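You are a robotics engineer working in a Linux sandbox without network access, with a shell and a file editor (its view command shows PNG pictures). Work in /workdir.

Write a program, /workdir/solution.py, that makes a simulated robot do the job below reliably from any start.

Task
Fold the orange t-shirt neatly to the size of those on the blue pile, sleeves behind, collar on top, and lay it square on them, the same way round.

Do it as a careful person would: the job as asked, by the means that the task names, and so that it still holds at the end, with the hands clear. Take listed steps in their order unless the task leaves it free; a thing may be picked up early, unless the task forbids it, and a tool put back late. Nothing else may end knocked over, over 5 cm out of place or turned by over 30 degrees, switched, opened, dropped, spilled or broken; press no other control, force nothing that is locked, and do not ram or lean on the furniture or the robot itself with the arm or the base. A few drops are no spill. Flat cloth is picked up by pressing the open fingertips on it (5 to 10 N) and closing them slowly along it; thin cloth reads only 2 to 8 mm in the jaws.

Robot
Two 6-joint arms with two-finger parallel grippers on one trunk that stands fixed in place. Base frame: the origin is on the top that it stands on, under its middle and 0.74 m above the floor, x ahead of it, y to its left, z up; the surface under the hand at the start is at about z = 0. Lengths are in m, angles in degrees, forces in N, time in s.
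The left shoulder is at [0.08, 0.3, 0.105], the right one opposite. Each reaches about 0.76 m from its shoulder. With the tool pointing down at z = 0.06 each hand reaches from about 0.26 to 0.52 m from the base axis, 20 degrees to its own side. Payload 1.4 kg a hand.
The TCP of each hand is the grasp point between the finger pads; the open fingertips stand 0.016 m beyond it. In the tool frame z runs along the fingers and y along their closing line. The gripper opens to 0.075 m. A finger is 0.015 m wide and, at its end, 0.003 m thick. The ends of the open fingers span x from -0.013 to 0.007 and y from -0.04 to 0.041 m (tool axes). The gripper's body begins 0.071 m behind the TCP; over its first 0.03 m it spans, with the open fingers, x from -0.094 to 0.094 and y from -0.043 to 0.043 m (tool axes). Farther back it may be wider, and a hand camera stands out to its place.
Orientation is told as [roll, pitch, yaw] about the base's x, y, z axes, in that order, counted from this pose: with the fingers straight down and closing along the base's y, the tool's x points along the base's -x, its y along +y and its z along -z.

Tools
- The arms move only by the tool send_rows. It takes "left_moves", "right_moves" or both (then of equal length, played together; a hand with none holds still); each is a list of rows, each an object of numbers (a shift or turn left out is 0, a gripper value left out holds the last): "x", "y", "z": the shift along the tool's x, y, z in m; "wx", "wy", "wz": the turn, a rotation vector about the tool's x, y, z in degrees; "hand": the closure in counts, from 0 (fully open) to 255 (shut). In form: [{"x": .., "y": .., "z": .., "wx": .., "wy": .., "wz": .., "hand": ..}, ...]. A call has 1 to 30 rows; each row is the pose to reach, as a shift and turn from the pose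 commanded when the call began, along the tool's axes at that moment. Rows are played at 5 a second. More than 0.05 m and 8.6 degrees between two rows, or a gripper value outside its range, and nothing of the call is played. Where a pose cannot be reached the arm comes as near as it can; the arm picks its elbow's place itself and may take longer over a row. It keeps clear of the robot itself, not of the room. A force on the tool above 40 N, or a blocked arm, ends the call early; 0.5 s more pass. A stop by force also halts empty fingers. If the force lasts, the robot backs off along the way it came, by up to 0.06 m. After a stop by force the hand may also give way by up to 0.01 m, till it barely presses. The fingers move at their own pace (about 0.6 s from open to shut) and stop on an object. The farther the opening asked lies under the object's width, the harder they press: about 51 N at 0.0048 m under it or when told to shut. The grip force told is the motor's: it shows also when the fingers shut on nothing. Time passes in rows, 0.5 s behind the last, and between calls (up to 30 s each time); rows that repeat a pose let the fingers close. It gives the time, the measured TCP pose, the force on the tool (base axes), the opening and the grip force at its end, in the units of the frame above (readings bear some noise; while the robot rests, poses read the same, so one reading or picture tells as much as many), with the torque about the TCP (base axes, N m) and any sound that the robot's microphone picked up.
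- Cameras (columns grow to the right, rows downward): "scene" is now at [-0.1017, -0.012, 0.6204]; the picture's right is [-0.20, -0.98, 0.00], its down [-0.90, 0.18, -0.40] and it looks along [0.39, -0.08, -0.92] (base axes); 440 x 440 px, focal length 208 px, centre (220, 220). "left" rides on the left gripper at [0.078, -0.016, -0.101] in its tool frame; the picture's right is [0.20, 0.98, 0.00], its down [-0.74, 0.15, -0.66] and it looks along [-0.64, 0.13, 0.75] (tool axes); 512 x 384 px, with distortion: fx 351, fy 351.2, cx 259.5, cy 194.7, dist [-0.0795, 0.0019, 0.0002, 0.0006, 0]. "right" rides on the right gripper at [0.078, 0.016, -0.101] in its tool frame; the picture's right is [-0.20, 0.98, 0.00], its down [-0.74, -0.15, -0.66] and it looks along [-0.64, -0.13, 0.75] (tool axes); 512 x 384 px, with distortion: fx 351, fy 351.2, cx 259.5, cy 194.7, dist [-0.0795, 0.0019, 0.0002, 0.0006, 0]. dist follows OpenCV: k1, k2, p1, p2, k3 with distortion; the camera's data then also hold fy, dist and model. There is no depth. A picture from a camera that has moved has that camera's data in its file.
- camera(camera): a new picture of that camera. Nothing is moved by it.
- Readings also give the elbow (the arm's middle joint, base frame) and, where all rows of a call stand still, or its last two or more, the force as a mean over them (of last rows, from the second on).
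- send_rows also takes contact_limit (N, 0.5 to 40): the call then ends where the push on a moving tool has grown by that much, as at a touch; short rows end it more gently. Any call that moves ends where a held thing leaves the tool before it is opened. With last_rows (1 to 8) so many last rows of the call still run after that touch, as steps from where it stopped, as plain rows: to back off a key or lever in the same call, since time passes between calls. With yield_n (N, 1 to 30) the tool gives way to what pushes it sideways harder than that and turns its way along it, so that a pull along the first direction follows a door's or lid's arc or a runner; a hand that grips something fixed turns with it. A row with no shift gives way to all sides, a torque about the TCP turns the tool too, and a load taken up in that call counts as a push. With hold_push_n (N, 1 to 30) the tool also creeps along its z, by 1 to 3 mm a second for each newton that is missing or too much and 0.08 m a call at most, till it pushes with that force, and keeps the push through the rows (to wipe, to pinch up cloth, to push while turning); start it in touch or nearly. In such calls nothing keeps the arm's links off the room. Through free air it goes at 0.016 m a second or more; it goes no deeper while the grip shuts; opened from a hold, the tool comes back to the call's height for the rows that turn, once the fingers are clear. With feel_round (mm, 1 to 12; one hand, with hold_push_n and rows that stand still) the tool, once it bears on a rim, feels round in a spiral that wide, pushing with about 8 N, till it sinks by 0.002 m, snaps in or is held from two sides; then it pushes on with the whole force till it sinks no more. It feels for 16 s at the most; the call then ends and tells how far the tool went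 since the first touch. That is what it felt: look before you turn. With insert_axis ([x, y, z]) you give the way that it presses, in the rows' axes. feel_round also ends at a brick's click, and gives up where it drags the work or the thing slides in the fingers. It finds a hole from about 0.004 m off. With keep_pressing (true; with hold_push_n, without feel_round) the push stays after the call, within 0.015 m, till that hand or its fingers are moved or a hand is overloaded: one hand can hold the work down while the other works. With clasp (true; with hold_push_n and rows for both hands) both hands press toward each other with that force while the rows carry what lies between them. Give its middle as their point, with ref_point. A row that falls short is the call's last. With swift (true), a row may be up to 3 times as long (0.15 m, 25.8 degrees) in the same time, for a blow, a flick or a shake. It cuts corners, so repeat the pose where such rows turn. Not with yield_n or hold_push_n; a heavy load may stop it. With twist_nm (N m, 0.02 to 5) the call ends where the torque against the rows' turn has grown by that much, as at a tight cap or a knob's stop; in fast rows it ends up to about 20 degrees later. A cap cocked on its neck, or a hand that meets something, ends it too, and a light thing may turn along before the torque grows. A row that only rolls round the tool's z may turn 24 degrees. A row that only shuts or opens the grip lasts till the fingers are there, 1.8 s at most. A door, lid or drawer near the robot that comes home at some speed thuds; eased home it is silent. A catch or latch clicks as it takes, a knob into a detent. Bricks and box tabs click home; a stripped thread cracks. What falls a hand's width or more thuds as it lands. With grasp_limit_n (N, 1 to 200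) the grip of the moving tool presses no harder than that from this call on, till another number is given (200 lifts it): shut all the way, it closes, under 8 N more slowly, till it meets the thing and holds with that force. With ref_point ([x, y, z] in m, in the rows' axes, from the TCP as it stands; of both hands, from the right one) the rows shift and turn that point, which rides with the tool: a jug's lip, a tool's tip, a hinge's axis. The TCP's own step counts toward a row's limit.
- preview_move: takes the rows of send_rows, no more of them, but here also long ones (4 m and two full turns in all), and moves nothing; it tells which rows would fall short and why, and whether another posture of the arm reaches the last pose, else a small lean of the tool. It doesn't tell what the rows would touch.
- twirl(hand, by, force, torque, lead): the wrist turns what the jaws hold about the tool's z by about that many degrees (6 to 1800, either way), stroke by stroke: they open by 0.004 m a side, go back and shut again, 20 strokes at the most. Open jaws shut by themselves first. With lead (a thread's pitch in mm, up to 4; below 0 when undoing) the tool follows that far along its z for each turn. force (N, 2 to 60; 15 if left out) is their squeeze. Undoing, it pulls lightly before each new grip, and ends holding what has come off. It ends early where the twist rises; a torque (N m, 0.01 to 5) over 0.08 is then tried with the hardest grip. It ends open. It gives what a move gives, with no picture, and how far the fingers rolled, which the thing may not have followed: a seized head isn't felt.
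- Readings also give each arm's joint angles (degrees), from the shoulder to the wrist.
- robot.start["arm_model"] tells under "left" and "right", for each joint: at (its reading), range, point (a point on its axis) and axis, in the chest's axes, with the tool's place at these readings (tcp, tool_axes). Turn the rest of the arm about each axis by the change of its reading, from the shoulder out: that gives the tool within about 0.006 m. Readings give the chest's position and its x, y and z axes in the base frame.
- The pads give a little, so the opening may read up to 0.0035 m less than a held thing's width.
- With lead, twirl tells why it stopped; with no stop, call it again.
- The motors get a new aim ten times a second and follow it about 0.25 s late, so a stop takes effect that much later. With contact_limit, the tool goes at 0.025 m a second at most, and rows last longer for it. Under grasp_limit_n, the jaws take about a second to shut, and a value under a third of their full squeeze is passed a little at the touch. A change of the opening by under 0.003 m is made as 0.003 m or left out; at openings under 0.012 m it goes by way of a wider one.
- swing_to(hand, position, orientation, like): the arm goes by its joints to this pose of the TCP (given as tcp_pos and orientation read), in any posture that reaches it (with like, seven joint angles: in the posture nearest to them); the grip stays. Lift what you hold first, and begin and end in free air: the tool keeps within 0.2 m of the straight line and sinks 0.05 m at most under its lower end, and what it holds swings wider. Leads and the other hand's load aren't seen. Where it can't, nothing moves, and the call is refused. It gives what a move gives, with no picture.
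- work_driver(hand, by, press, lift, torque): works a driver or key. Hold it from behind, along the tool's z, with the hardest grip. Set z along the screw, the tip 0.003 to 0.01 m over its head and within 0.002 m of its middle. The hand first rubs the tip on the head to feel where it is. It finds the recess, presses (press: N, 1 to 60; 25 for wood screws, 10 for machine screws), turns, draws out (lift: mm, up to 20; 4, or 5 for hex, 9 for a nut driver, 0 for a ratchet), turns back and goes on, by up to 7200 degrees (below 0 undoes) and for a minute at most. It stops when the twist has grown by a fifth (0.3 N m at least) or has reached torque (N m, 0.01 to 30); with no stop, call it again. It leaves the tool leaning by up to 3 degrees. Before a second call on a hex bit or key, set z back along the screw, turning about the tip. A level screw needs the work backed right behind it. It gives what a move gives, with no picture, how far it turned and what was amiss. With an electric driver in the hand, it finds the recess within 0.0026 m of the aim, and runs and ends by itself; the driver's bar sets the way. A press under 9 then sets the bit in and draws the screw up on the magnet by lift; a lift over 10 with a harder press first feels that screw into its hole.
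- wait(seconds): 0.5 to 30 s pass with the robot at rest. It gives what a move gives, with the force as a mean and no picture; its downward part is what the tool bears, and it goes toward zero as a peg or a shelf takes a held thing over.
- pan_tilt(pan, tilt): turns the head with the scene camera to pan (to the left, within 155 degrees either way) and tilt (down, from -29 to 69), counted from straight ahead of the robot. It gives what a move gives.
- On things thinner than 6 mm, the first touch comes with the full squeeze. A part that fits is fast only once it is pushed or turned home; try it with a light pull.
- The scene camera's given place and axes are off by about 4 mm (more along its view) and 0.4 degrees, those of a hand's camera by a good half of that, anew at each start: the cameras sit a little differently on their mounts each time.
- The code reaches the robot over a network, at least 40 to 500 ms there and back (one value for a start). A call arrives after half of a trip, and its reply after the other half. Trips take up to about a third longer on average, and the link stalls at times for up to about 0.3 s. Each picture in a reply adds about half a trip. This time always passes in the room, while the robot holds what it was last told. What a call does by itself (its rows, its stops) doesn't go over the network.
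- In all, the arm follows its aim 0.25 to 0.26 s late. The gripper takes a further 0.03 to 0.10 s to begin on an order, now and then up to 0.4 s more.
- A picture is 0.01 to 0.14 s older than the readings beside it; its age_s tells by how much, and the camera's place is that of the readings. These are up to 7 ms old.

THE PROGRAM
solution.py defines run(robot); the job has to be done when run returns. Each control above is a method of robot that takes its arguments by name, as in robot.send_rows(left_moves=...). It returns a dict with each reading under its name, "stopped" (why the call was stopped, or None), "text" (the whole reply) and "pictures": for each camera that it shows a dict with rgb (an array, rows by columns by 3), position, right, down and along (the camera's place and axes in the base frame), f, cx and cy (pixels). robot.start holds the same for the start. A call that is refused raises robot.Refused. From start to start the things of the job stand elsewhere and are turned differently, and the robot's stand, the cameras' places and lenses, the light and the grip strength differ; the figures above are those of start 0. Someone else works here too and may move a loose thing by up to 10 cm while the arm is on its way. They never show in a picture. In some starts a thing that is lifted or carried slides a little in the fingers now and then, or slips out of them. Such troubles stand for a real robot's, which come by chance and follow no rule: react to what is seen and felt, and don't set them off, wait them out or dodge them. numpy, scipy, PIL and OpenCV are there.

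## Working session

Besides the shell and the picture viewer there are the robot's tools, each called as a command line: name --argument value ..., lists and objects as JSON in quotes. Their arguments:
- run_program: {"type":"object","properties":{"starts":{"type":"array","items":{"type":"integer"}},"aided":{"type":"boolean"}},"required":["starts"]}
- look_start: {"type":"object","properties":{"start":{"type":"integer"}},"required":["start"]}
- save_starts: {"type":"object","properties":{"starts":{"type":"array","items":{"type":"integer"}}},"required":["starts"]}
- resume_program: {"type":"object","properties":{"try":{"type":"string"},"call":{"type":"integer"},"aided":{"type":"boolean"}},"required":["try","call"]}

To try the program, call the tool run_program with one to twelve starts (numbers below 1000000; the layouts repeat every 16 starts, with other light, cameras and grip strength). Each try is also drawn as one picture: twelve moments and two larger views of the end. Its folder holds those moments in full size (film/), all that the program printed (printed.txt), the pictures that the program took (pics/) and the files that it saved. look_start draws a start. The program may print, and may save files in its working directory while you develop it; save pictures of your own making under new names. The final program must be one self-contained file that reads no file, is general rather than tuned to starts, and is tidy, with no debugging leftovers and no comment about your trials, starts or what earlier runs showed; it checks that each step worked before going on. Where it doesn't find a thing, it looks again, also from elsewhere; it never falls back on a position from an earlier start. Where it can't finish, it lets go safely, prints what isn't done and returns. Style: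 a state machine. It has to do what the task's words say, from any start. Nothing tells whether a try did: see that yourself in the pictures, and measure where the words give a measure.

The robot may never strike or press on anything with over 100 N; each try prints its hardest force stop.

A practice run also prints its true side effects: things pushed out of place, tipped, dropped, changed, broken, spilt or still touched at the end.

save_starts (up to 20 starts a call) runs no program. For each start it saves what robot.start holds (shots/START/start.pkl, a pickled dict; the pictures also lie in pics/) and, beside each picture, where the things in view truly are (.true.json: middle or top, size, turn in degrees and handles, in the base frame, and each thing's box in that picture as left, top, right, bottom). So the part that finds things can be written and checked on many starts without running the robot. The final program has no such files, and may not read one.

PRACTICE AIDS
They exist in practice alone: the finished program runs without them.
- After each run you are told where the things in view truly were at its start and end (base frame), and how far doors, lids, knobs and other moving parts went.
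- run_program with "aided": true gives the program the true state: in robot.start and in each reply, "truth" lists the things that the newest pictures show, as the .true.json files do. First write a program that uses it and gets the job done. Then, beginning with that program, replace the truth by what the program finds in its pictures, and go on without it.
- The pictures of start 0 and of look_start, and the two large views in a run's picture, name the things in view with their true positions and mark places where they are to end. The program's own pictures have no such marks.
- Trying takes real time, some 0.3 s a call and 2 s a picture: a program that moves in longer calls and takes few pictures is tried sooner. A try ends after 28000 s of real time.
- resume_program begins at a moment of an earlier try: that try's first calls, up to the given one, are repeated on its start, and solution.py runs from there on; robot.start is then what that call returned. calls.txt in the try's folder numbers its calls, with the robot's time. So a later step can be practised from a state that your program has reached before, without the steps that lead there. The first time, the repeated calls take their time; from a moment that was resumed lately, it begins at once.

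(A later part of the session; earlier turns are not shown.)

```bash
cd /workdir; cat src/c_things.py
```

```text
# ---------------------------------------------------------------- the things on the table

# Half the outline of a t-shirt lying flat: u to the wearer's left, v from the neck's tips toward the hem.
HALF_SHIRT = np.array([[0.0, 0.012], [0.035, 0.009], [0.055, 0.0], [0.075, 0.015], [0.135, 0.041], [0.19, 0.07],
                       [0.25, 0.108], [0.196, 0.18], [0.16, 0.168], [0.16, 0.425]])
SHIRT_OUTLINE = np.vstack([HALF_SHIRT, HALF_SHIRT[:0:-1] * [-1, 1]])
SHIRT_LENGTH, SHIRT_MIDDLE = 0.425, np.array([0.0, 0.2])
CLOTH_TOP = 0.006
PACKET_LEVELS = np.array([0.008, 0.02])     # the folded shirt's edges lie between these heights
HELD_SHORTER = 0.006                        # the closed end springs out by this much when it is let go
PILE_RIM = np.array([0.037, 0.024])         # what the neck and the rounded edges add to the pile's length and width


def points_along(polygon, gap):
    ring = np.vstack([polygon, polygon[:1]])
    way = np.r_[0, np.cumsum(np.linalg.norm(np.diff(ring, axis=0), axis=1))]
    return resampled(ring, way, np.arange(0, way[-1], gap))


def filled(polygon):
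    return cv2.fillPoly(np.zeros(MAP_SHAPE, np.uint8), [np.round(8 * to_cell(polygon)).astype(np.int32)], 1, shift=3) > 0


def outline_of(patch):
    contours = cv2.findContours(patch.astype(np.uint8), cv2.RETR_EXTERNAL, cv2.CHAIN_APPROX_NONE)[0]
    return from_cell(max(contours, key=len)[:, 0])


SHIRT_RIM = points_along(SHIRT_OUTLINE, 0.008)


def measure_table(table, picture):
    """Finds how far the robot's own top goes, and whether floor shows beside it, so that no wall stands there."""
    view = cv2.blur(top_view(picture, 0.0), (3, 3))
    bare = ~cv2.dilate((is_orange(view) | is_blue(view)).astype(np.uint8), disc(5)).astype(bool)
    x, y = MAP_XY[:, 0, 0], MAP_XY[0, :, 1]
    middle = np.abs(y) < 0.25
    colour = np.log(view + 1.0)
    colour -= np.median(colour[bare & middle & ((x > 0.12) & (x < 0.4))[:, None]], axis=0)
    bright = colour[..., 1] > -0.6
    alike = bright & (np.abs(colour[..., 0] - colour[..., 2]) < 0.075)
    ahead = (alike | ~bare)[:, middle].mean(1) > 0.3
    table.far = x[~ahead & (x > 0.3)].min(initial=0.7)
    rows = (x > 0.15) & (x < table.far)
    aside = (alike | ~bare)[rows].mean(0) > 0.4
    for side, sign in SIGN.items():
        table.edge[side] = np.abs(y[~aside & (sign * y > 0.25)]).min(initial=0.5)
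        floor = ~bright[x > 0.17][:, np.abs(sign * y - table.edge[side] - 0.05) < 0.03].any(1)
        table.room[side] = table.edge[side] + (0.11 if floor.mean() > 0.12 else -0.01)


def enclosing_oblong(points, toward):
    """The tightest rectangle round most of the points, its axis the nearest to toward."""
    axes = direction(heading(np.asarray(toward)) + np.radians(np.arange(-45, 45, 0.5)))
    spans = [np.percentile(points @ way.T, [1.5, 98.5], axis=0) for way in (axes, left_of(axes))]
    best = ndimage.gaussian_filter1d(np.ptp(spans[0], axis=0) * np.ptp(spans[1], axis=0), 3, mode="wrap").argmin()
    (along, across), axis = (span[:, best] for span in spans), axes[best]
    return Oblong(along.mean() * axis + across.mean() * left_of(axis), axis, np.ptp(along) / 0.97, np.ptp(across) / 0.97)


def find_pile(picture, top):
    """The blue pile, its axis pointing to the collar; None where it isn't seen."""
    view = top_view(picture, top)
    footprint = blue_patch(view) & blue_patch(top_view(picture, top / 3))
    if footprint.sum() * CELL ** 2 < 0.02:
        return None
    pile = enclosing_oblong(MAP_XY[footprint][::3], [1, 0])
    if pile.width > pile.length:
        pile = Oblong(pile.centre, left_of(pile.axis), pile.width, pile.length)
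    shade = np.log(view[..., 2] + 1.0)
    seams = np.maximum(cv2.GaussianBlur(shade, (0, 0), 3) - cv2.GaussianBlur(shade, (0, 0), 1), 0) ** 2
    along, across = np.moveaxis(pile.own(MAP_XY), -1, 0)
    inner = (signed_distance(footprint) > 0.016) & (np.abs(across) < 0.055)
    marks = [seams[inner & (np.abs(sign * along - 0.27 * pile.length) < 0.025)].mean() for sign in (1, -1)]
    axis = pile.axis * np.sign(marks[0] - marks[1])
    return Oblong(pile.centre + 0.004 * axis, axis, pile.length + PILE_RIM[0], pile.width + PILE_RIM[1])


def track_pile(picture, pile, top):
    """The pile where the blue that shows now puts it; cloth or a hand may hide any part of it."""
    view = top_view(picture, top)
    blue = is_blue(view) & is_blue(top_view(picture, top / 3))
    bare = ~(is_blue(view) | is_orange(view) | is_dark(view))
    spots = np.stack(np.meshgrid(*[np.linspace(-0.475, 0.475, 20)] * 2), -1).reshape(-1, 2)
    spots = spots * ([pile.length, pile.width] - PILE_RIM) - [0.004, 0]
    return matched(pile, spots, 1, blue - 0.5 * bare, 0.12, np.radians(32), 1.5)


def corners_of(patch):
    """The patch's protruding corners: where each is, the way into the cloth, and how sharp it is (0 to 1)."""
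    outline, weights = outline_of(patch), disc(18) / disc(18).sum()
    cover = cv2.filter2D(patch.astype(np.float32), -1, weights)
    centres = cv2.filter2D(MAP_XY * patch[..., None], -1, weights)
    share = ndimage.gaussian_filter1d(sample(cover, outline), 2, mode="wrap")
    tips = (share == ndimage.minimum_filter1d(share, 41, mode="wrap")) & (share < 0.47)
    return [(tip, unit(sample(centres, tip) / sample(cover, tip) - tip), np.clip((0.47 - part) / 0.2, 0, 1))
            for tip, part in zip(outline[tips], share[tips])]


def print_shows(view, patch):
    """Whether the pale print on the shirt's chest is to be seen."""
    red, blue = view[..., 0] + 1.0, view[..., 2]
    whole = cv2.morphologyEx(patch.astype(np.uint8), cv2.MORPH_CLOSE, disc(6)) > 0
    pale = (1 - blue / red < 0.6 * np.median((1 - blue / red)[patch])) & (red > 0.9 * np.median(red[patch]))
    return (pale & (signed_distance(whole) > 0.005)).sum() * CELL ** 2 > 0.0002


class Shirt:
    """The flat shirt's outline laid over the cloth in a top view, so that as much of their borders agree as can."""

    def __init__(self, view, expected=None, face_up=None):
        self.patch = orange_patch(view)
        self.depth = signed_distance(self.patch)
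        fits = [self._refined(*guess) for guess in self._guesses(expected)]
        self.score, self.neck, self.down = max(fits, key=lambda fit: fit[0])
        self.face_up = print_shows(view, self.patch) if face_up is None else face_up
        self.across = left_of(self.down) * (1 if self.face_up else -1)

    def point(self, uv):
        return self.neck + np.asarray(uv) @ [self.across, self.down]

    def own(self, xy):
        return (xy - self.neck) @ np.c_[self.across, self.down]

    def shows(self, uv, radius, within=0.011):
        """The share of the outline round this point that is seen as the cloth's border."""
        near = SHIRT_RIM[np.linalg.norm(SHIRT_RIM - uv, axis=1) < radius]
        return (np.abs(sample(self.depth, self.point(near))) < within).mean()

    def _guesses(self, expected):
        coarse, half = 3 * CELL, 52
        cloth = cv2.resize(self.patch.astype(np.float32), None, fx=1 / 3, fy=1 / 3, interpolation=cv2.INTER_AREA)
        cloth = np.pad(cloth, half)
        offsets = -coarse * np.stack(np.meshgrid(*[np.arange(-half, half + 1)] * 2, indexing="ij"), -1)
        found = []
        angles = np.radians(np.arange(0, 360, 4)) if expected is None else heading(expected) + np.radians(np.arange(-15, 16, 3))
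        for down in direction(angles):
            weights = shirt_weights(offsets @ np.c_[left_of(down), down] + SHIRT_MIDDLE)
            _, score, _, cell = cv2.minMaxLoc(cv2.matchTemplate(cloth, weights.astype(np.float32), cv2.TM_CCORR))
            found.append((score, from_cell(3 * np.array(cell) + 1) - SHIRT_MIDDLE[1] * down, heading(down)))
        scores = np.array([guess[0] for guess in found])
        peaks = np.flatnonzero(scores == ndimage.maximum_filter1d(scores, 7, mode="wrap"))
        return [found[k][1:] for k in peaks[np.argsort(-scores[peaks])[:3]]]

    def _refined(self, neck, angle):
        cloth = MAP_XY[::2, ::2][self.patch[::2, ::2]]

        def misfit(change):
            down = direction(angle + 5 * change[2])
            return -shirt_weights((cloth - neck - change[:2]) @ np.c_[left_of(down), down]).sum() * (2 * CELL) ** 2

        best = optimize.minimize(misfit, np.zeros(3), method="Nelder-Mead", options={
            "initial_simplex": 0.005 * np.vstack([np.zeros(3), np.eye(3)]), "xatol": 3e-4, "fatol": 1e-3})
        return -best.fun, neck + best.x[:2], direction(angle + 5 * best.x[2])


def weights_by_depth(depth, blur=0.009):
    """Cloth counts just inside the outline and against outside it: summed up, the metres of border that agree."""
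    return depth / blur ** 2 * np.exp(-0.5 * (depth / blur) ** 2) - 40 * np.clip(-depth / 0.02 - 0.5, 0, 1)


SHIRT_WEIGHTS = weights_by_depth(signed_distance(filled(SHIRT_OUTLINE + [0.4, -0.2])))


def shirt_weights(uv):
    cells = to_cell(uv + [0.4, -0.2])
    return ndimage.map_coordinates(SHIRT_WEIGHTS, [cells[..., 1], cells[..., 0]], order=1, mode="nearest")


def orange_between(picture, levels):
    return np.logical_and.reduce([orange_patch(top_view(picture, level)) for level in levels])


class Folded(Oblong):
    """The folded shirt as the scene camera sees it, its axis the nearest to toward."""

    def __init__(self, picture, levels, toward):
        self.patch = orange_between(picture, levels)
        if self.patch.sum() * CELL ** 2 < 0.005:
            raise Trouble("the shirt is not to be seen")
        box = enclosing_oblong(MAP_XY[self.patch][::3], toward)
        super().__init__(box.centre, box.axis, box.length, box.width)
        self.fill = self.patch.sum() * CELL ** 2 / (self.length * self.width)
        self.overhang = self.distance(outline_of(self.patch)).max()

    def neat(self, lengths, widths):
        return (lengths[0] < self.length < lengths[1] and widths[0] < self.width < widths[1]
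                and self.fill > 0.92 and self.overhang < 0.018)


def band_shift(evidence, middle, way, size):
    """How far from this middle a band of that size has to be shifted along way to cover the most evidence."""
    shifts, count = np.arange(-20, 21) * CELL, round(size / CELL)
    along, across = np.meshgrid((np.arange(count + 40) - (count + 39) / 2) * CELL, np.linspace(-0.02, 0.02, 11))
    profile = sample(evidence, middle + along[..., None] * way + across[..., None] * left_of(way)).mean(0)
    scores = np.convolve(profile, np.ones(count), "valid") - 100 * np.abs(shifts)
    return np.average(shifts, weights=np.exp(scores - scores.max()))


def seen_on_pile(picture, goal, top):
    """Where the packet lies that should be at this goal; the hands that hold it may hide some of its edges."""
    evidence = np.where(orange_between(picture, top + PACKET_LEVELS), 1, is_dark(top_view(picture, top + PACKET_LEVELS.mean())) - 1)
    rear, front = (band_shift(evidence, goal.point(along, 0), left_of(goal.axis), goal.width - 0.01) for along in (-0.05, 0.03))
    ahead = band_shift(evidence, goal.point(-HELD_SHORTER / 2, (rear + front) / 2), goal.axis, goal.length - HELD_SHORTER - 0.01)
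    return goal.moved(goal.point(ahead, (rear + front) / 2), goal.axis + (front - rear) / 0.08 * left_of(goal.axis))
```

```bash
cd /workdir; cat src/d_moves.py src/e_plan.py
```

```text
# ---------------------------------------------------------------- handling cloth

PRESS_Z = -0.004                            # aimed at this far under the top, the fingertips press with 5 to 10 N
PRESS_LAG = (0.003, 0.022)                  # and stay above their aim by this much, and this share of their reach
HEAP_TOP = 0.025
ALL_LAYERS = 0.0033                         # the jaws read at least this on the whole packet
ROLL_LIMIT = np.radians(105)
HANG_CLEAR, SWING_OUT = 0.055, 0.02         # hanging cloth clears the table by this; it is swung out beyond its place
CROSS_TRAVEL = 0.31                         # from the shoulders' foremost point to their last; it sets the packet's length
CROSS_ARC = ((CROSS_TRAVEL, 0.13), (0.2, 0.175), (0.1, 0.15), (0.03, 0.08), (0, 0.032))     # way still to go, height


def azimuth(side, xy):
    return heading(np.asarray(xy)[..., :2] - ARM_BASE[side])


def wrist_pose(side, tip, pitch, roll=0.0):
    return tip, wrist_frame(side, tip, np.array([pitch, 0.0, roll]))


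PARKED = {side: wrist_pose(side, np.array([0.4, 0.31 * SIGN[side], 0.34]), np.radians(-22)) for side in SIDES}


def park(hands, sides=SIDES):
    """Takes the hands up and out of the scene camera's way."""
    sides = [side for side in sides if side in hands.adrift or np.linalg.norm(hands.tip(side) - PARKED[side][0]) > 0.002]
    up = {side: [(at(hands.tip(side)[:2], max(hands.tip(side)[2], 0.15)), None, FULL_OPENING)] for side in sides}
    away = {side: up[side] + [(*PARKED[side], None)] for side in sides}
    if not hands.adrift & set(sides) and sides and hands.can_follow(away):
        hands.follow(away, step=0.12, swift=True)
    elif sides and hands.can_follow(up):
        hands.follow(up)
    for side in sorted(sides, key=lambda side: -SIGN[side] * hands.tip(side)[1]):
        if side in hands.adrift or np.linalg.norm(hands.measured(side)[0] - PARKED[side][0]) > 0.025:
            hands.swing(side, *PARKED[side])


class Grip:
    """A pinch at a spot. At a border one finger stays on the spot and the other sweeps in from outside."""

    def __init__(self, spot, inward, opening=0.048, slack=90, border=True, floor=0.0, thick=False):
        self.spot, self.inward, self.opening, self.slack, self.border = spot, unit(inward), opening, slack, border
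        self.frame, self.floor, self.thick = None, floor, thick

    def tip(self, frame, opening, z):
        closing = frame[..., 1]
        return at(self.spot, self.floor + z) - closing * (closing[..., :2] @ self.inward)[..., None] * self.border * opening / 2

    def pose(self, opening, z):
        return self.tip(self.frame, opening, z), self.frame, opening

    def choices(self, table, side, goal, turn):
        """The frames that can make it, with their costs; later the hand is to come to each goal, turned by its turn."""
        twist, flip, tilt = (np.radians(values.ravel()) for values in np.meshgrid(
            np.linspace(-self.slack, self.slack, 2 * int(np.ceil(self.slack / 15)) + 1), (-90, 90), np.arange(-50, 51, 5)))
        lean = turned(-at(left_of(self.inward), 0), np.radians(9 if self.thick else 4) * self.border)
        frames = lean @ tool_frame(heading(self.inward) + twist + flip, tilt)
        tips = self.tip(frames, self.opening, 0.0)
        usable = table.usable(side, tips, frames) & table.usable(side, tips + [0, 0, 0.04], frames)
        fingers = balls_on_hand(tips, frames, np.array([[0, sign * (self.opening / 2 + out), -up] for sign in (-1, 1)
                                                        for out, up in ((0, 0), (0.01, table.pile_top))]))
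        usable &= (table.pile.distance(fingers[..., :2]).min(-1) > 0.014) | (self.floor >= table.pile_top)
        usable &= table.inside(fingers[:, ::2, :2]).min(-1) > 0.003
        roll = solve_arm(side, tips, frames)[0][:, 5]
        later_rolls = roll[:, None] - turn + azimuth(side, goal) - azimuth(side, self.spot)
        excess = np.maximum(0, np.abs(later_rolls).max(-1) - ROLL_LIMIT)
        costs = 2 * tilt ** 2 + 0.3 * np.abs(tilt) + 0.6 * np.abs(twist) + 0.02 * roll ** 4 + 0.4 * excess + 0.5 * excess ** 2
        best = [k for k in costs.argsort() if usable[k]][:120]
        if not best:
            raise Trouble(f"the {side} hand cannot pinch at {self.spot.round(3)}")
        return frames[best], costs[best]


def choose_frames(hands, grips, goals, turn=0.0):
    """Gives each grip the frame that suits it, the two arms clear of each other; returns the cost of them."""
    for grip in grips.values():             # the outer finger has to stand on the table too
        grip.spot = grip.spot + grip.inward * grip.border * np.clip(0.012 - hands.table.inside(grip.spot - grip.opening * grip.inward), 0, 0.04)
    options = {side: grips[side].choices(hands.table, side, goals[side], turn) if side in grips
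               else (hands.aim[side][1][None], np.zeros(1)) for side in SIDES}
    balls = {side: arm_balls(side, grips[side].tip(frames, 0, 0.01) if side in grips
                             else hands.tip(side)[None], frames) for side, (frames, _) in options.items()}
    room = room_between(balls["left"][:, None], balls["right"])
    costs = options["left"][1][:, None] + options["right"][1] + 60 * np.maximum(0, 0.03 - room)
    best = np.unravel_index(costs.argmin(), costs.shape)
    if room[best] < 2 * ARM_ROOM:
        raise Trouble("the hands would be in each other's way")
    for side, k in zip(SIDES, best):
        if side in grips:
            grips[side].frame = options[side][0][k]
    return costs[best]


def pinch(hands, grips, patch, levels=(CLOTH_TOP,)):
    """Each hand looks at its spot, presses its open fingertips on it and closes them; an empty one tries again."""
    hands.follow({side: [grip.pose(grip.opening, z) for z in (0.12, 0.07)] for side, grip in grips.items()},
                 step=0.12, swift=True)
    waiting = dict(grips)
    for attempt in range(3):
        hands.follow({side: [grip.pose(grip.opening, 0.032)] for side, grip in waiting.items()})
        for side, grip in waiting.items():
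            if attempt > 0:
                grip.spot = grip.spot + 0.009 * grip.inward * (grip.border and not grip.thick)
            elif patch is not None:
                grip.spot = sighted(hands, side, grip.spot, patch, grip.floor + np.array(levels))
        press = dict.fromkeys(waiting, PRESS_Z - 0.002 * attempt)
        hands.follow({side: [grip.pose(grip.opening, z) for z in (0.03, 0.015, 0.005, press[side], press[side])]
                      for side, grip in waiting.items()})
        hands.robot.note("touch", {s: (hands.lag(s).round(4).tolist(), hands.reading[s + "_ft_force"][2]) for s in waiting})  # DBG
        for side, grip in waiting.items():
            wanted = np.polyval(PRESS_LAG[::-1], np.linalg.norm(grip.spot - ARM_BASE[side])) * (1 + 0.2 * attempt)
            press[side] -= np.clip(wanted + hands.lag(side)[2], -0.012, 0.008 if patch is not None else 0.0)
        steps = int(max(grip.opening for grip in waiting.values()) / 0.0095) + 1
        hands.follow({side: [grip.pose(opening, press[side]) for opening in np.linspace(grip.opening, 0, steps + 1)[1:]]
                      + [grip.pose(0, z) for z in (press[side] + 0.0015, press[side] + 0.003, max(press[side], 0) + 0.006, 0.022)]
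                      for side, grip in waiting.items()})
        hands.robot.note("held", {s: hands.width(s) for s in waiting})  # DBG
        waiting = {side: grip for side, grip in grips.items()
                   if not hands.holds(side) or grip.thick and attempt < 2 and hands.width(side) < ALL_LAYERS}
        if not waiting:
            return
    raise Trouble("the fingers keep closing on nothing")


def sighted(hands, side, spot, patch, levels):
    """Where this hand has to be sent to come to the spot, as its own camera sees it."""
    picture = hands.picture(side)
    hidden = finger_pixels(picture, *hands.measured(side), hands.width(side))
    shift, fit = seen_shift(picture, hidden, patch, levels, spot)
    hands.robot.note("shift", side, shift, "fit %.2f" % fit, "lag", hands.lag(side).round(4), "tilt %.0f" % np.degrees(np.arccos(-hands.aim[side][1][2, 2])))  # DBG
    if fit < 0.3:
        raise Trouble("the shirt is no longer where it was seen")
    return spot + shift + 0.5 * hands.lag(side)[:2]


def let_go(hands, sides, gap=0.028):
    paths = {}
    for side in sides:
        tip, fingers = hands.tip(side), hands.aim[side][1][:, 2]
        paths[side] = [(tip - back * fingers + [0, 0, up], None, opening) for back, up, opening in (
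            (0, 0.002, gap), (0.008, 0.003, gap), (0.03, 0.005, gap), (0.04, 0.035, 0.06))]
    hands.follow(paths)


def fold_over(hands, inward, reach):
    """Carries each pinched edge in an arc over a line that lies reach inward of it."""
    paths = {}
    for side, radius in reach.items():
        spot, frame, radius = hands.tip(side)[:2], hands.aim[side][1], radius - 0.004
        lean = np.radians(30) if radius < 0.08 else 0.0
        paths[side] = [(at(spot + radius * (1 - np.cos(angle)) * inward, 0.012 + 0.8 * radius * np.sin(angle)),
                        turned(at(left_of(inward), 0), lean * angle / np.pi) @ frame, None)
                       for angle in np.radians(np.arange(30, 181, 30))]
    hands.follow({side: paths.get(side, [(hands.tip(side), None, None)] * 6) for side in SIDES}, step=0.03)


def trial_paths(goals, frames, way):
    """The last of the shoulders' way in the cross fold, for the empty hands."""
    return {side: [(at(goals[side] - back * way, z), frames[side], 0.02) for back, z in ((0.05, 0.13), (0.025, 0.085), (0, 0.04))]
            for side in SIDES}


def sight_goals(hands, paths, patch):
    """The empty hands try the places that they are to come to later; returns the corrected places."""
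    hands.follow({side: path[:-1] for side, path in paths.items()}, step=0.12, swift=True)
    hands.follow({side: path[-1:] for side, path in paths.items()})
    seen = {side: sighted(hands, side, hands.tip(side)[:2], patch, [CLOTH_TOP]) for side in SIDES}
    hands.follow({side: path[1:2] for side, path in paths.items()}, step=0.12, swift=True)
    return seen


def cross_paths(grips, advance, goals, frames):
    """The shoulders' way in the cross fold: up and forward, which draws the strip along, then back over it."""
    paths = {}
    for side, goal in goals.items():
        first, taut = grips[side].spot + advance, 0.005 * unit(goal - goals[other(side)])
        paths[side] = [(at(grips[side].spot, 0.05), None, None)] + [
            (at(goal + taut + back / CROSS_TRAVEL * (first - goal), z), frames[side] if back <= 0.1 else None, None)
            for back, z in CROSS_ARC]
    return paths


def brushing(grip, end, turn, level):
    """The way of open fingers that go along at one height, turning evenly, and then rise."""
    return [(at(grip.spot + share * (end - grip.spot), level + up), turned(UPRIGHT, share * turn) @ grip.frame, None)
            for share, up in [(0, 0.003)] + [(share, 0) for share in np.linspace(0, 1, 7)] + [(1, 0), (1, 0.02), (1, 0.05)]]


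def stroke(hands, side, grip, end, turn, above):
    """Feels for the cloth's top with the open fingers and goes along that far above it; below 0 they press on it."""
    hands.follow({side: [grip.pose(grip.opening, z) for z in (0.12, 0.05)]}, step=0.12, swift=True)
    hands.follow({side: [grip.pose(grip.opening, z) for z in (0.03, 0.015, 0.002, 0.002)]})
    hands.robot.note("stroke lag", hands.lag(side).round(4))  # DBG
    hands.follow({side: brushing(grip, end, turn, hands.measured(side)[0][2] + above)}, step=0.03)


class Held:
    """Cloth in the hands. A station gives their middle, its height, the slant of their line from y, and the pitch."""

    def __init__(self, hands, sides):
        self.hands, self.sides = hands, sides
        tips = np.array([hands.tip(side)[:2] for side in sides])
        self.middle, self.span = tips.mean(0), np.linalg.norm(tips[0] - tips[-1])
        self.slant = heading(-left_of(tips[0] - tips[-1])) if len(sides) == 2 else 0.0
        self.rolls = {side: wrist_angles(side, *hands.aim[side])[2] - azimuth(side, hands.tip(side)) + self.slant
                      for side in sides}

    def paths(self, stations):
        paths = {side: [] for side in self.sides}
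        for middle, z, slant, pitch in stations:
            for side in self.sides:
                tip = at(middle + SIGN[side] * self.span / 2 * left_of(direction(slant)), z)
                roll = np.clip(self.rolls[side] + azimuth(side, tip) - slant, -ROLL_LIMIT, ROLL_LIMIT)
                paths[side].append((*wrist_pose(side, tip, np.radians(pitch), roll), None))
        return paths

    def go(self, stations, step=0.045, swift=False):
        self.hands.follow(self.paths(stations), step, swift)

    def whole(self):
        return all(self.hands.holds(side) for side in self.sides)

    def measured_span(self):
        return np.linalg.norm(self.hands.measured("left")[0] - self.hands.measured("right")[0])

    def pull_taut(self, station, step):
        """Widens the span till the arms lag behind it."""
        while len(self.sides) == 2 and self.whole() and self.span < 0.55:
            self.hands.robot.note("span %.3f lag %.4f" % (self.span, self.span - self.measured_span()))  # DBG
            if self.span - self.measured_span() > 0.011:
                self.span = self.measured_span() + 0.001
                return
            self.span += step
            self.go([station])

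    def hang(self, lay, depth, step):
        """Lifts the cloth free of the table and pulls it taut."""
        middle = np.array([0.4, np.clip(lay.middle[1], -0.08, 0.08)])
        station = (middle, depth + HANG_CLEAR, 0.5 * lay.slant, -25)
        self.go([(self.middle, 0.12, self.slant, -80),
                 ((self.middle + middle) / 2, 0.75 * depth, (self.slant + station[2]) / 2, -45), station], 0.07, swift=True)
        self.pull_taut(station, step)

    def lay_down(self, lay, depth):
        """Shakes the cloth out, swings its lower end outward and draws it flat toward the robot."""
        top, start = depth + HANG_CLEAR, max(depth - 0.145, 0.2)
        for short in (0, 0.02, 0.04, 0.07, 0.1):
            far = depth + SWING_OUT - short
            strokes = [(start, top - drop, -25) for drop in (0, 0.09, 0, 0.09, 0, 0, 0)]
            strokes += [(out, top, -25) for out in np.linspace(start, far, 4)[1:]]
            strokes += [(min(z + 0.003, far - 0.75 * (top - z)), z, np.interp(z, (0.08, top), (-80, -25)))
                        for z in np.linspace(top, 0.09, round(top / 0.06))[1:]]
            strokes += [(0.055, 0.055, -83), (0.027, 0.03, -87), (0.01, 0.017, -91), (0.0, 0.006, -95)]
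            try:
                rows = self.hands.plan(self.paths([(lay.middle + out * direction(lay.slant), z, lay.slant, pitch)
                                                   for out, z, pitch in strokes]), 0.1, swift=True)
            except Trouble as trouble:
                self.hands.robot.note("lay shortened", short, trouble)  # DBG
                self.span -= short / 4
                continue
            self.hands.robot.note("lay", lay.middle.round(3), np.degrees(lay.slant).round(), "depth %.3f" % depth, len(strokes), len(rows[self.sides[0]]))  # DBG
            return self.hands.play(rows, swift=True)
        raise Trouble("the cloth cannot be laid where there is room for it")


# ---------------------------------------------------------------- where to take the shirt and where to lay it

BARRED = 20.0
SHOULDER_HOLD, HEM_HOLD, SLEEVE_HOLD = np.array([[0.12, 0.06], [0.14, 0.405], [0.223, 0.112]])
HANDLES = np.array([SHOULDER_HOLD, SHOULDER_HOLD * [-1, 1], HEM_HOLD * [-1, 1], HEM_HOLD, SLEEVE_HOLD, SLEEVE_HOLD * [-1, 1]])
SHOULDERS, HEMS, SLEEVES = (0, 1), (2, 3), (4, 5)
TOP_HOLDS, HEM_HOLDS, SIDE_HOLDS = [(0, 1), (1, 0), (4, 5), (5, 4)], [(2, 3), (3, 2)], [(0, 3), (3, 0), (1, 2), (2, 1)]
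HOLDS = TOP_HOLDS + HEM_HOLDS + SIDE_HOLDS                              # the left hand's handle, then the right one's
FOLD_HOLD = np.array([[0.106, 0.05], HEM_HOLD])                         # the shoulder on the first fold's line, and the hem
SLEEVE_END, HEM_CORNER = np.array([0.245, 0.113]), np.array([0.16, 0.413])
STRIP_WIDTH = 0.178
STRIP_BITE = np.array([0.045, 0.021])                                   # from the strip's end and side to a shoulder's grip
SHOULDER_SIGNS = (-1, 1), (1, -1)                                       # the strip's sides that the two hands may take
ADVANCES = np.arange(-0.02, 0.23, 0.03)                                 # how far the shoulders may be drawn forward
SHIRT_SPOTS = np.vstack([SHIRT_RIM[::4], SHIRT_MIDDLE + 0.55 * (SHIRT_RIM[::8] - SHIRT_MIDDLE)])
ROBOT_FEET = [Oblong((0.06, y), (0, 1), 0.21, 0.1) for y in (0.3, -0.3)] + [Oblong((0.01, 0), (0, 1), 0.1, 0.1)]


class Lay:
    """Where the hands end when they lay cloth down; it then lies beyond them, toward slant. May hold arrays."""

    def __init__(self, middle, slant):
        self.middle, self.slant = middle, slant

    def __getitem__(self, index):
        return Lay(self.middle[index], self.slant[index])

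    def place(self, spots):
        """From (to the left along the hands' line, out from it) to the table."""
        out = direction(self.slant)[..., None, :]
        return self.middle[..., None, :] + spots[:, :1] * left_of(out) + spots[:, 1:] * out

    def ends(self, span):
        return dict(zip(SIDES, self.place(np.array([[span / 2, 0], [-span / 2, 0]]))))

    def way(self, hold, uv):
        """Where a direction on the shirt will point when it is laid down from this hold."""
        return unit(np.subtract(*self.place(as_held(hold, np.array([uv, [0, 0]]))[0])))


def as_held(hold, uv):
    """Points of the shirt in a lay's terms when it is held at these two points; and whether it then lies face up."""
    middle, line = hold.mean(0), unit(hold[0] - hold[1])
    sense = np.sign(left_of(line) @ (SHIRT_MIDDLE - middle))
    return (uv - middle) @ np.c_[line, sense * left_of(line)], sense > 0


def hanging_depth(hold):
    return as_held(hold, SHIRT_OUTLINE)[0][:, 1].max()


def loose_depth(span):
    """How far down cloth may hang that is held at two unknown points this far apart."""
    return np.clip(0.59 - 0.55 * span, 0.32, 0.43)


def shoulders_of(strip, signs):
    return np.array([strip.point(strip.length / 2 - STRIP_BITE[0], sign * (strip.width / 2 - STRIP_BITE[1])) for sign in signs])


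def shoulder_grips(strip, signs):
    return {side: Grip(spot, -direction(heading(strip.axis) + sign * np.radians(18)), opening=0.042, slack=18)
            for side, sign, spot in zip(SIDES, signs, shoulders_of(strip, signs))}


class Planner:
    """Knows what each place on the table costs, and the cheapest way from any hold on the shirt to its first fold."""

    def __init__(self, hands):
        table = hands.table
        self.hands, self.table, self.pile = hands, table, table.pile
        self.inside = table.inside(MAP_XY)
        self.clear = np.minimum.reduce([thing.distance(MAP_XY) for thing in ROBOT_FEET + [table.pile]])
        self.reach, self.pinching, self.landing = {}, {}, {}
        for side in SIDES:
            self.reach[side], some_way = self._reach(side)
            awkward = BARRED * (self.clear < 0.03) + 10 * np.maximum(0, 0.06 - self.clear) + 40 * np.maximum(0, 0.1 - MAP_XY[..., 0])
            awkward += 25 * np.maximum(0, 0.25 - np.linalg.norm(MAP_XY - ARM_BASE[other(side)], axis=-1))
            self.pinching[side] = self.reach[side] + awkward + BARRED * (self.inside < 0) + 20 * np.maximum(0, 0.04 - self.inside)
            self.landing[side] = some_way + awkward + 40 * np.maximum(0, 0.02 - self.inside)
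        self.lying = 25 * np.clip(1 - self.clear / 0.025, 0, 1) + 4 * np.clip(-self.inside / 0.05 + 0.2, 0, 3)
        x, y, slant = np.meshgrid(np.arange(0.12, 0.42, 0.015), np.arange(-0.3, 0.31, 0.015),
                                  np.radians(np.arange(-70, 71, 7)))
        self.lays = Lay(np.c_[x.ravel(), y.ravel()], slant.ravel())
        self.collar_hand = "left" if table.pile.centre[1] > 0 else "right"
        self.first_side = SIGN[self.collar_hand]
        self.fold_hold = self.by_hand(FOLD_HOLD * [self.first_side, 1])
        self.fold_lay, self.usual_lay = self._fold_lay(), self.loose_lay(0.34)[0]
        self.to_go, self.best_lay = self._routes()

    def by_hand(self, shoulder_and_hem):
        """The two in the order left hand, right hand."""
        return shoulder_and_hem[::self.first_side]

    def _reach(self, side):
        """Costs by how far the tool has to lean to get down at each place: turned any way, and turned as suits it best."""
        stride = 10
        angles = np.radians(np.stack(np.meshgrid((0, -90, 90), np.arange(-130, -39, 9), (-25, 0, 25),
                                                 indexing="ij"), -1)[..., [1, 2, 0]].reshape(3, -1, 3))
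        spots = at(MAP_XY[stride // 2::stride, stride // 2::stride], 0.0)
        near = np.linalg.norm(spots[..., :2] - ARM_BASE[side], axis=-1) < 0.7
        tips, angles = np.broadcast_arrays(spots[near][:, None, None], angles)
        frames = wrist_frame(side, tips, angles)
        lean = np.where(self.table.usable(side, tips, frames), np.arccos(-frames[..., 2, 2].clip(-1, 1)), 9).min(-1)
        costs = np.full((2, *near.shape), BARRED)
        costs[:, near] = np.minimum(BARRED, [0.8 * (lean[:, 0] ** 2 + lean[:, 1:].min(-1) ** 2), 1.6 * lean.min(-1) ** 2])
        costs += 10 * np.maximum(0, np.linalg.norm(spots[..., :2] - ARM_BASE[side], axis=-1) - 0.5)
        return [cv2.resize(layer, MAP_SHAPE[::-1]) for layer in costs]

    def pair_cost(self, left, right):
        slant = heading(-left_of(left - right))
        return (sample(self.pinching["left"], left) + sample(self.pinching["right"], right)
                + 0.2 * slant ** 2 + BARRED * (np.abs(slant) > np.radians(100)))

    def lay_costs(self, span, depth, spots):
        """For each lay: the hands' reach at both ends of their way, and the room that the cloth finds."""
        costs = sample(self.lying, self.lays.place(spots)).mean(-1) + 0.15 * self.lays.slant ** 2
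        for side, sign in SIGN.items():
            end, top = np.moveaxis(self.lays.place(np.array([[sign * span / 2, 0], [sign * span / 2, depth + SWING_OUT]])), 1, 0)
            stretch = np.hypot(np.linalg.norm(top - ARM_BASE[side], axis=-1) - SHOULDER[0], depth + HANG_CLEAR - SHOULDER[1])
            costs += 0.7 * sample(self.landing[side], end) + 30 * np.maximum(0, stretch - 0.715)
            costs += 60 * np.maximum(0, sign * top[:, 1] + 0.07 - self.table.room[side])
            costs += 30 * np.maximum(0, 0.27 - np.linalg.norm(top - ARM_BASE[side], axis=-1))
        return costs

    def _hold_costs(self, hold):
        spots = as_held(hold, SHIRT_SPOTS)[0]
        spots[:, 1] = np.abs(spots[:, 1])
        return self.lay_costs(np.linalg.norm(hold[0] - hold[1]), hanging_depth(hold), spots)

    def _placed(self, hold, uv):
        return np.moveaxis(self.lays.place(as_held(hold, uv)[0]), 1, 0)

    def loose_lay(self, span):
        """The lay for cloth of unknown shape, with its far corners on the table and in reach, and the span for it."""
        options = []
        for used in np.linspace(span, min(span, 0.34), 5):
            spots = np.array([[along * min(used, 0.55 - 0.7 * out), out] for along in np.linspace(-0.54, 0.54, 7) for out in (0, 0.1, 0.2, 0.3)])
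            far = self.lays.place(spots[3::4])
            costs = np.minimum(*(sample(self.reach[side], far) for side in SIDES)).clip(0, 2).mean(-1)
            costs += self.lay_costs(used, loose_depth(span), spots) + 12 * (span - used)
            costs += 0.7 * np.minimum(3, self.pair_cost(*np.moveaxis(self.lays.place(np.array([[used / 2, 0], [-used / 2, 0]])), 1, 0)))
            options.append((costs.min(), self.lays[costs.argmin()], used))
        return min(options, key=lambda option: option[0])[1:]

    def _fold_lay(self):
        """The first fold's lay leaves the other side in reach, and the shoulders in reach of both hands."""
        hold, second = self.fold_hold, np.array([SLEEVE_END, HEM_CORNER]) * [-self.first_side, 1]
        costs = self._hold_costs(hold)
        for side, spot in zip(SIDES, self._placed(hold, self.by_hand(second))):
            costs += 1.5 * sample(self.reach[side], spot) + 60 * np.maximum(0, 0.025 - sample(self.inside, spot))
        rim = self._placed(hold, SHIRT_OUTLINE[SHIRT_OUTLINE[:, 0] * self.first_side < 0.14])
        costs += 70 * np.maximum(0, 0.045 - self.pile.distance(rim).min(0))
        middle, neck = self._placed(hold, np.array([[0, SHIRT_LENGTH / 2], [0, 0]]))
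        strips = Oblong(middle, neck - middle, SHIRT_LENGTH, STRIP_WIDTH + 0.008)
        costs += np.min([self.crossing_costs(shoulders_of(strips, signs), strips.axis) for signs in SHOULDER_SIGNS], (0, 1))
        return self.lays[min(costs.argsort()[:600:3], key=lambda k: costs[k] + np.mean([
            self._crowding(strips.moved(middle[k] + shift, strips.axis[k])) for shift in (0.015 * strips.axis[k], [-0.015, 0])]))]

    def _crowding(self, strip):
        """The cost of the two hands' frames at the strip's shoulders."""
        signs = min(SHOULDER_SIGNS, key=lambda signs: self.pair_cost(*shoulders_of(strip, signs)))
        try:
            return choose_frames(self.hands, shoulder_grips(strip, signs), dict(zip(SIDES, shoulders_of(strip, signs))))
        except Trouble:
            return 6.0

    def crossing_costs(self, shoulders, axis):
        """For each advance: the cost of the cross fold with the left and the right hand at these shoulders."""
        costs = []
        for advance in ADVANCES:
            goals = shoulders + (advance - CROSS_TRAVEL) * axis
            corners = np.concatenate([goals - 0.04 * axis, goals + 0.18 * axis])
            costs.append(self.pair_cost(*shoulders) + 2 * advance
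                         + sum(sample(self.landing[side], goal) for side, goal in zip(SIDES, goals))
                         + 40 * np.maximum(0, 0.08 - self.pile.distance(corners).min(0))
                         + 40 * np.maximum(0, 0.05 - np.minimum(sample(self.clear, corners), sample(self.inside, corners)).min(0)))
        return np.array(costs)

    def _routes(self):
        """For each hold: the cost of getting from it to the first fold, and the lay that leads there."""
        own, onward, folding = [], [], []
        for hold in HOLDS:
            points = HANDLES[list(hold)]
            own.append(1 + self._hold_costs(points))
            handles = self._placed(points, HANDLES)
            onward.append([self.pair_cost(handles[left], handles[right]) + BARRED * (hold in TOP_HOLDS and (left, right) not in HEM_HOLDS)
                           for left, right in HOLDS])
            ready = as_held(points, points)[1] and hold not in TOP_HOLDS and (self.first_side < 0) not in hold
            folding.append(2 * self.pair_cost(*self._placed(points, self.fold_hold)) + (0 if ready else np.inf))
        to_go = np.full(len(HOLDS), np.inf)
        for _ in range(4):
            totals = np.array(own) + np.minimum(folding, (np.array(onward) + to_go[:, None]).min(1))
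            to_go = totals.min(1)
        return dict(zip(HOLDS, to_go)), {hold: self.lays[k] for hold, k in zip(HOLDS, totals.argmin(1))}


def choose_crossing(hands, planner, strip):
    """The best cross fold that the arms can do: grips, advance, goals, and the hands' frames at the goals."""
    options = [(cost, signs, advance * strip.axis) for signs in SHOULDER_SIGNS
               for cost, advance in zip(planner.crossing_costs(shoulders_of(strip, signs), strip.axis), ADVANCES)]
    for cost, signs, advance in sorted(options, key=lambda option: option[0]):
        grips = shoulder_grips(strip, signs)
        goals = {side: grip.spot + advance - CROSS_TRAVEL * strip.axis for side, grip in grips.items()}
        try:
            choose_frames(hands, grips, goals)
            paths = cross_paths(grips, advance, goals, dict.fromkeys(SIDES))
            rows = hands.plan({side: [grips[side].pose(0, z) for z in (0.12, 0.01)] + paths[side] for side in SIDES})
        except Trouble:
            continue
        frames = {side: rows[side][-1][1] for side in SIDES}
        if hands.can_follow(trial_paths(goals, frames, -strip.axis)):
            hands.robot.note("crossing cost %.1f advance %.2f room %.3f" % (cost, advance @ strip.axis, room_between(*(arm_balls(s, *g.pose(0, 0.01)[:2]) for s, g in grips.items()))), signs, "tilts", [int(np.degrees(np.arccos(-f[2, 2]))) for f in [g.frame for g in grips.values()] + list(frames.values())])  # DBG
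            return grips, advance, goals, frames
    raise Trouble("the hands cannot fold the strip where it lies")
```

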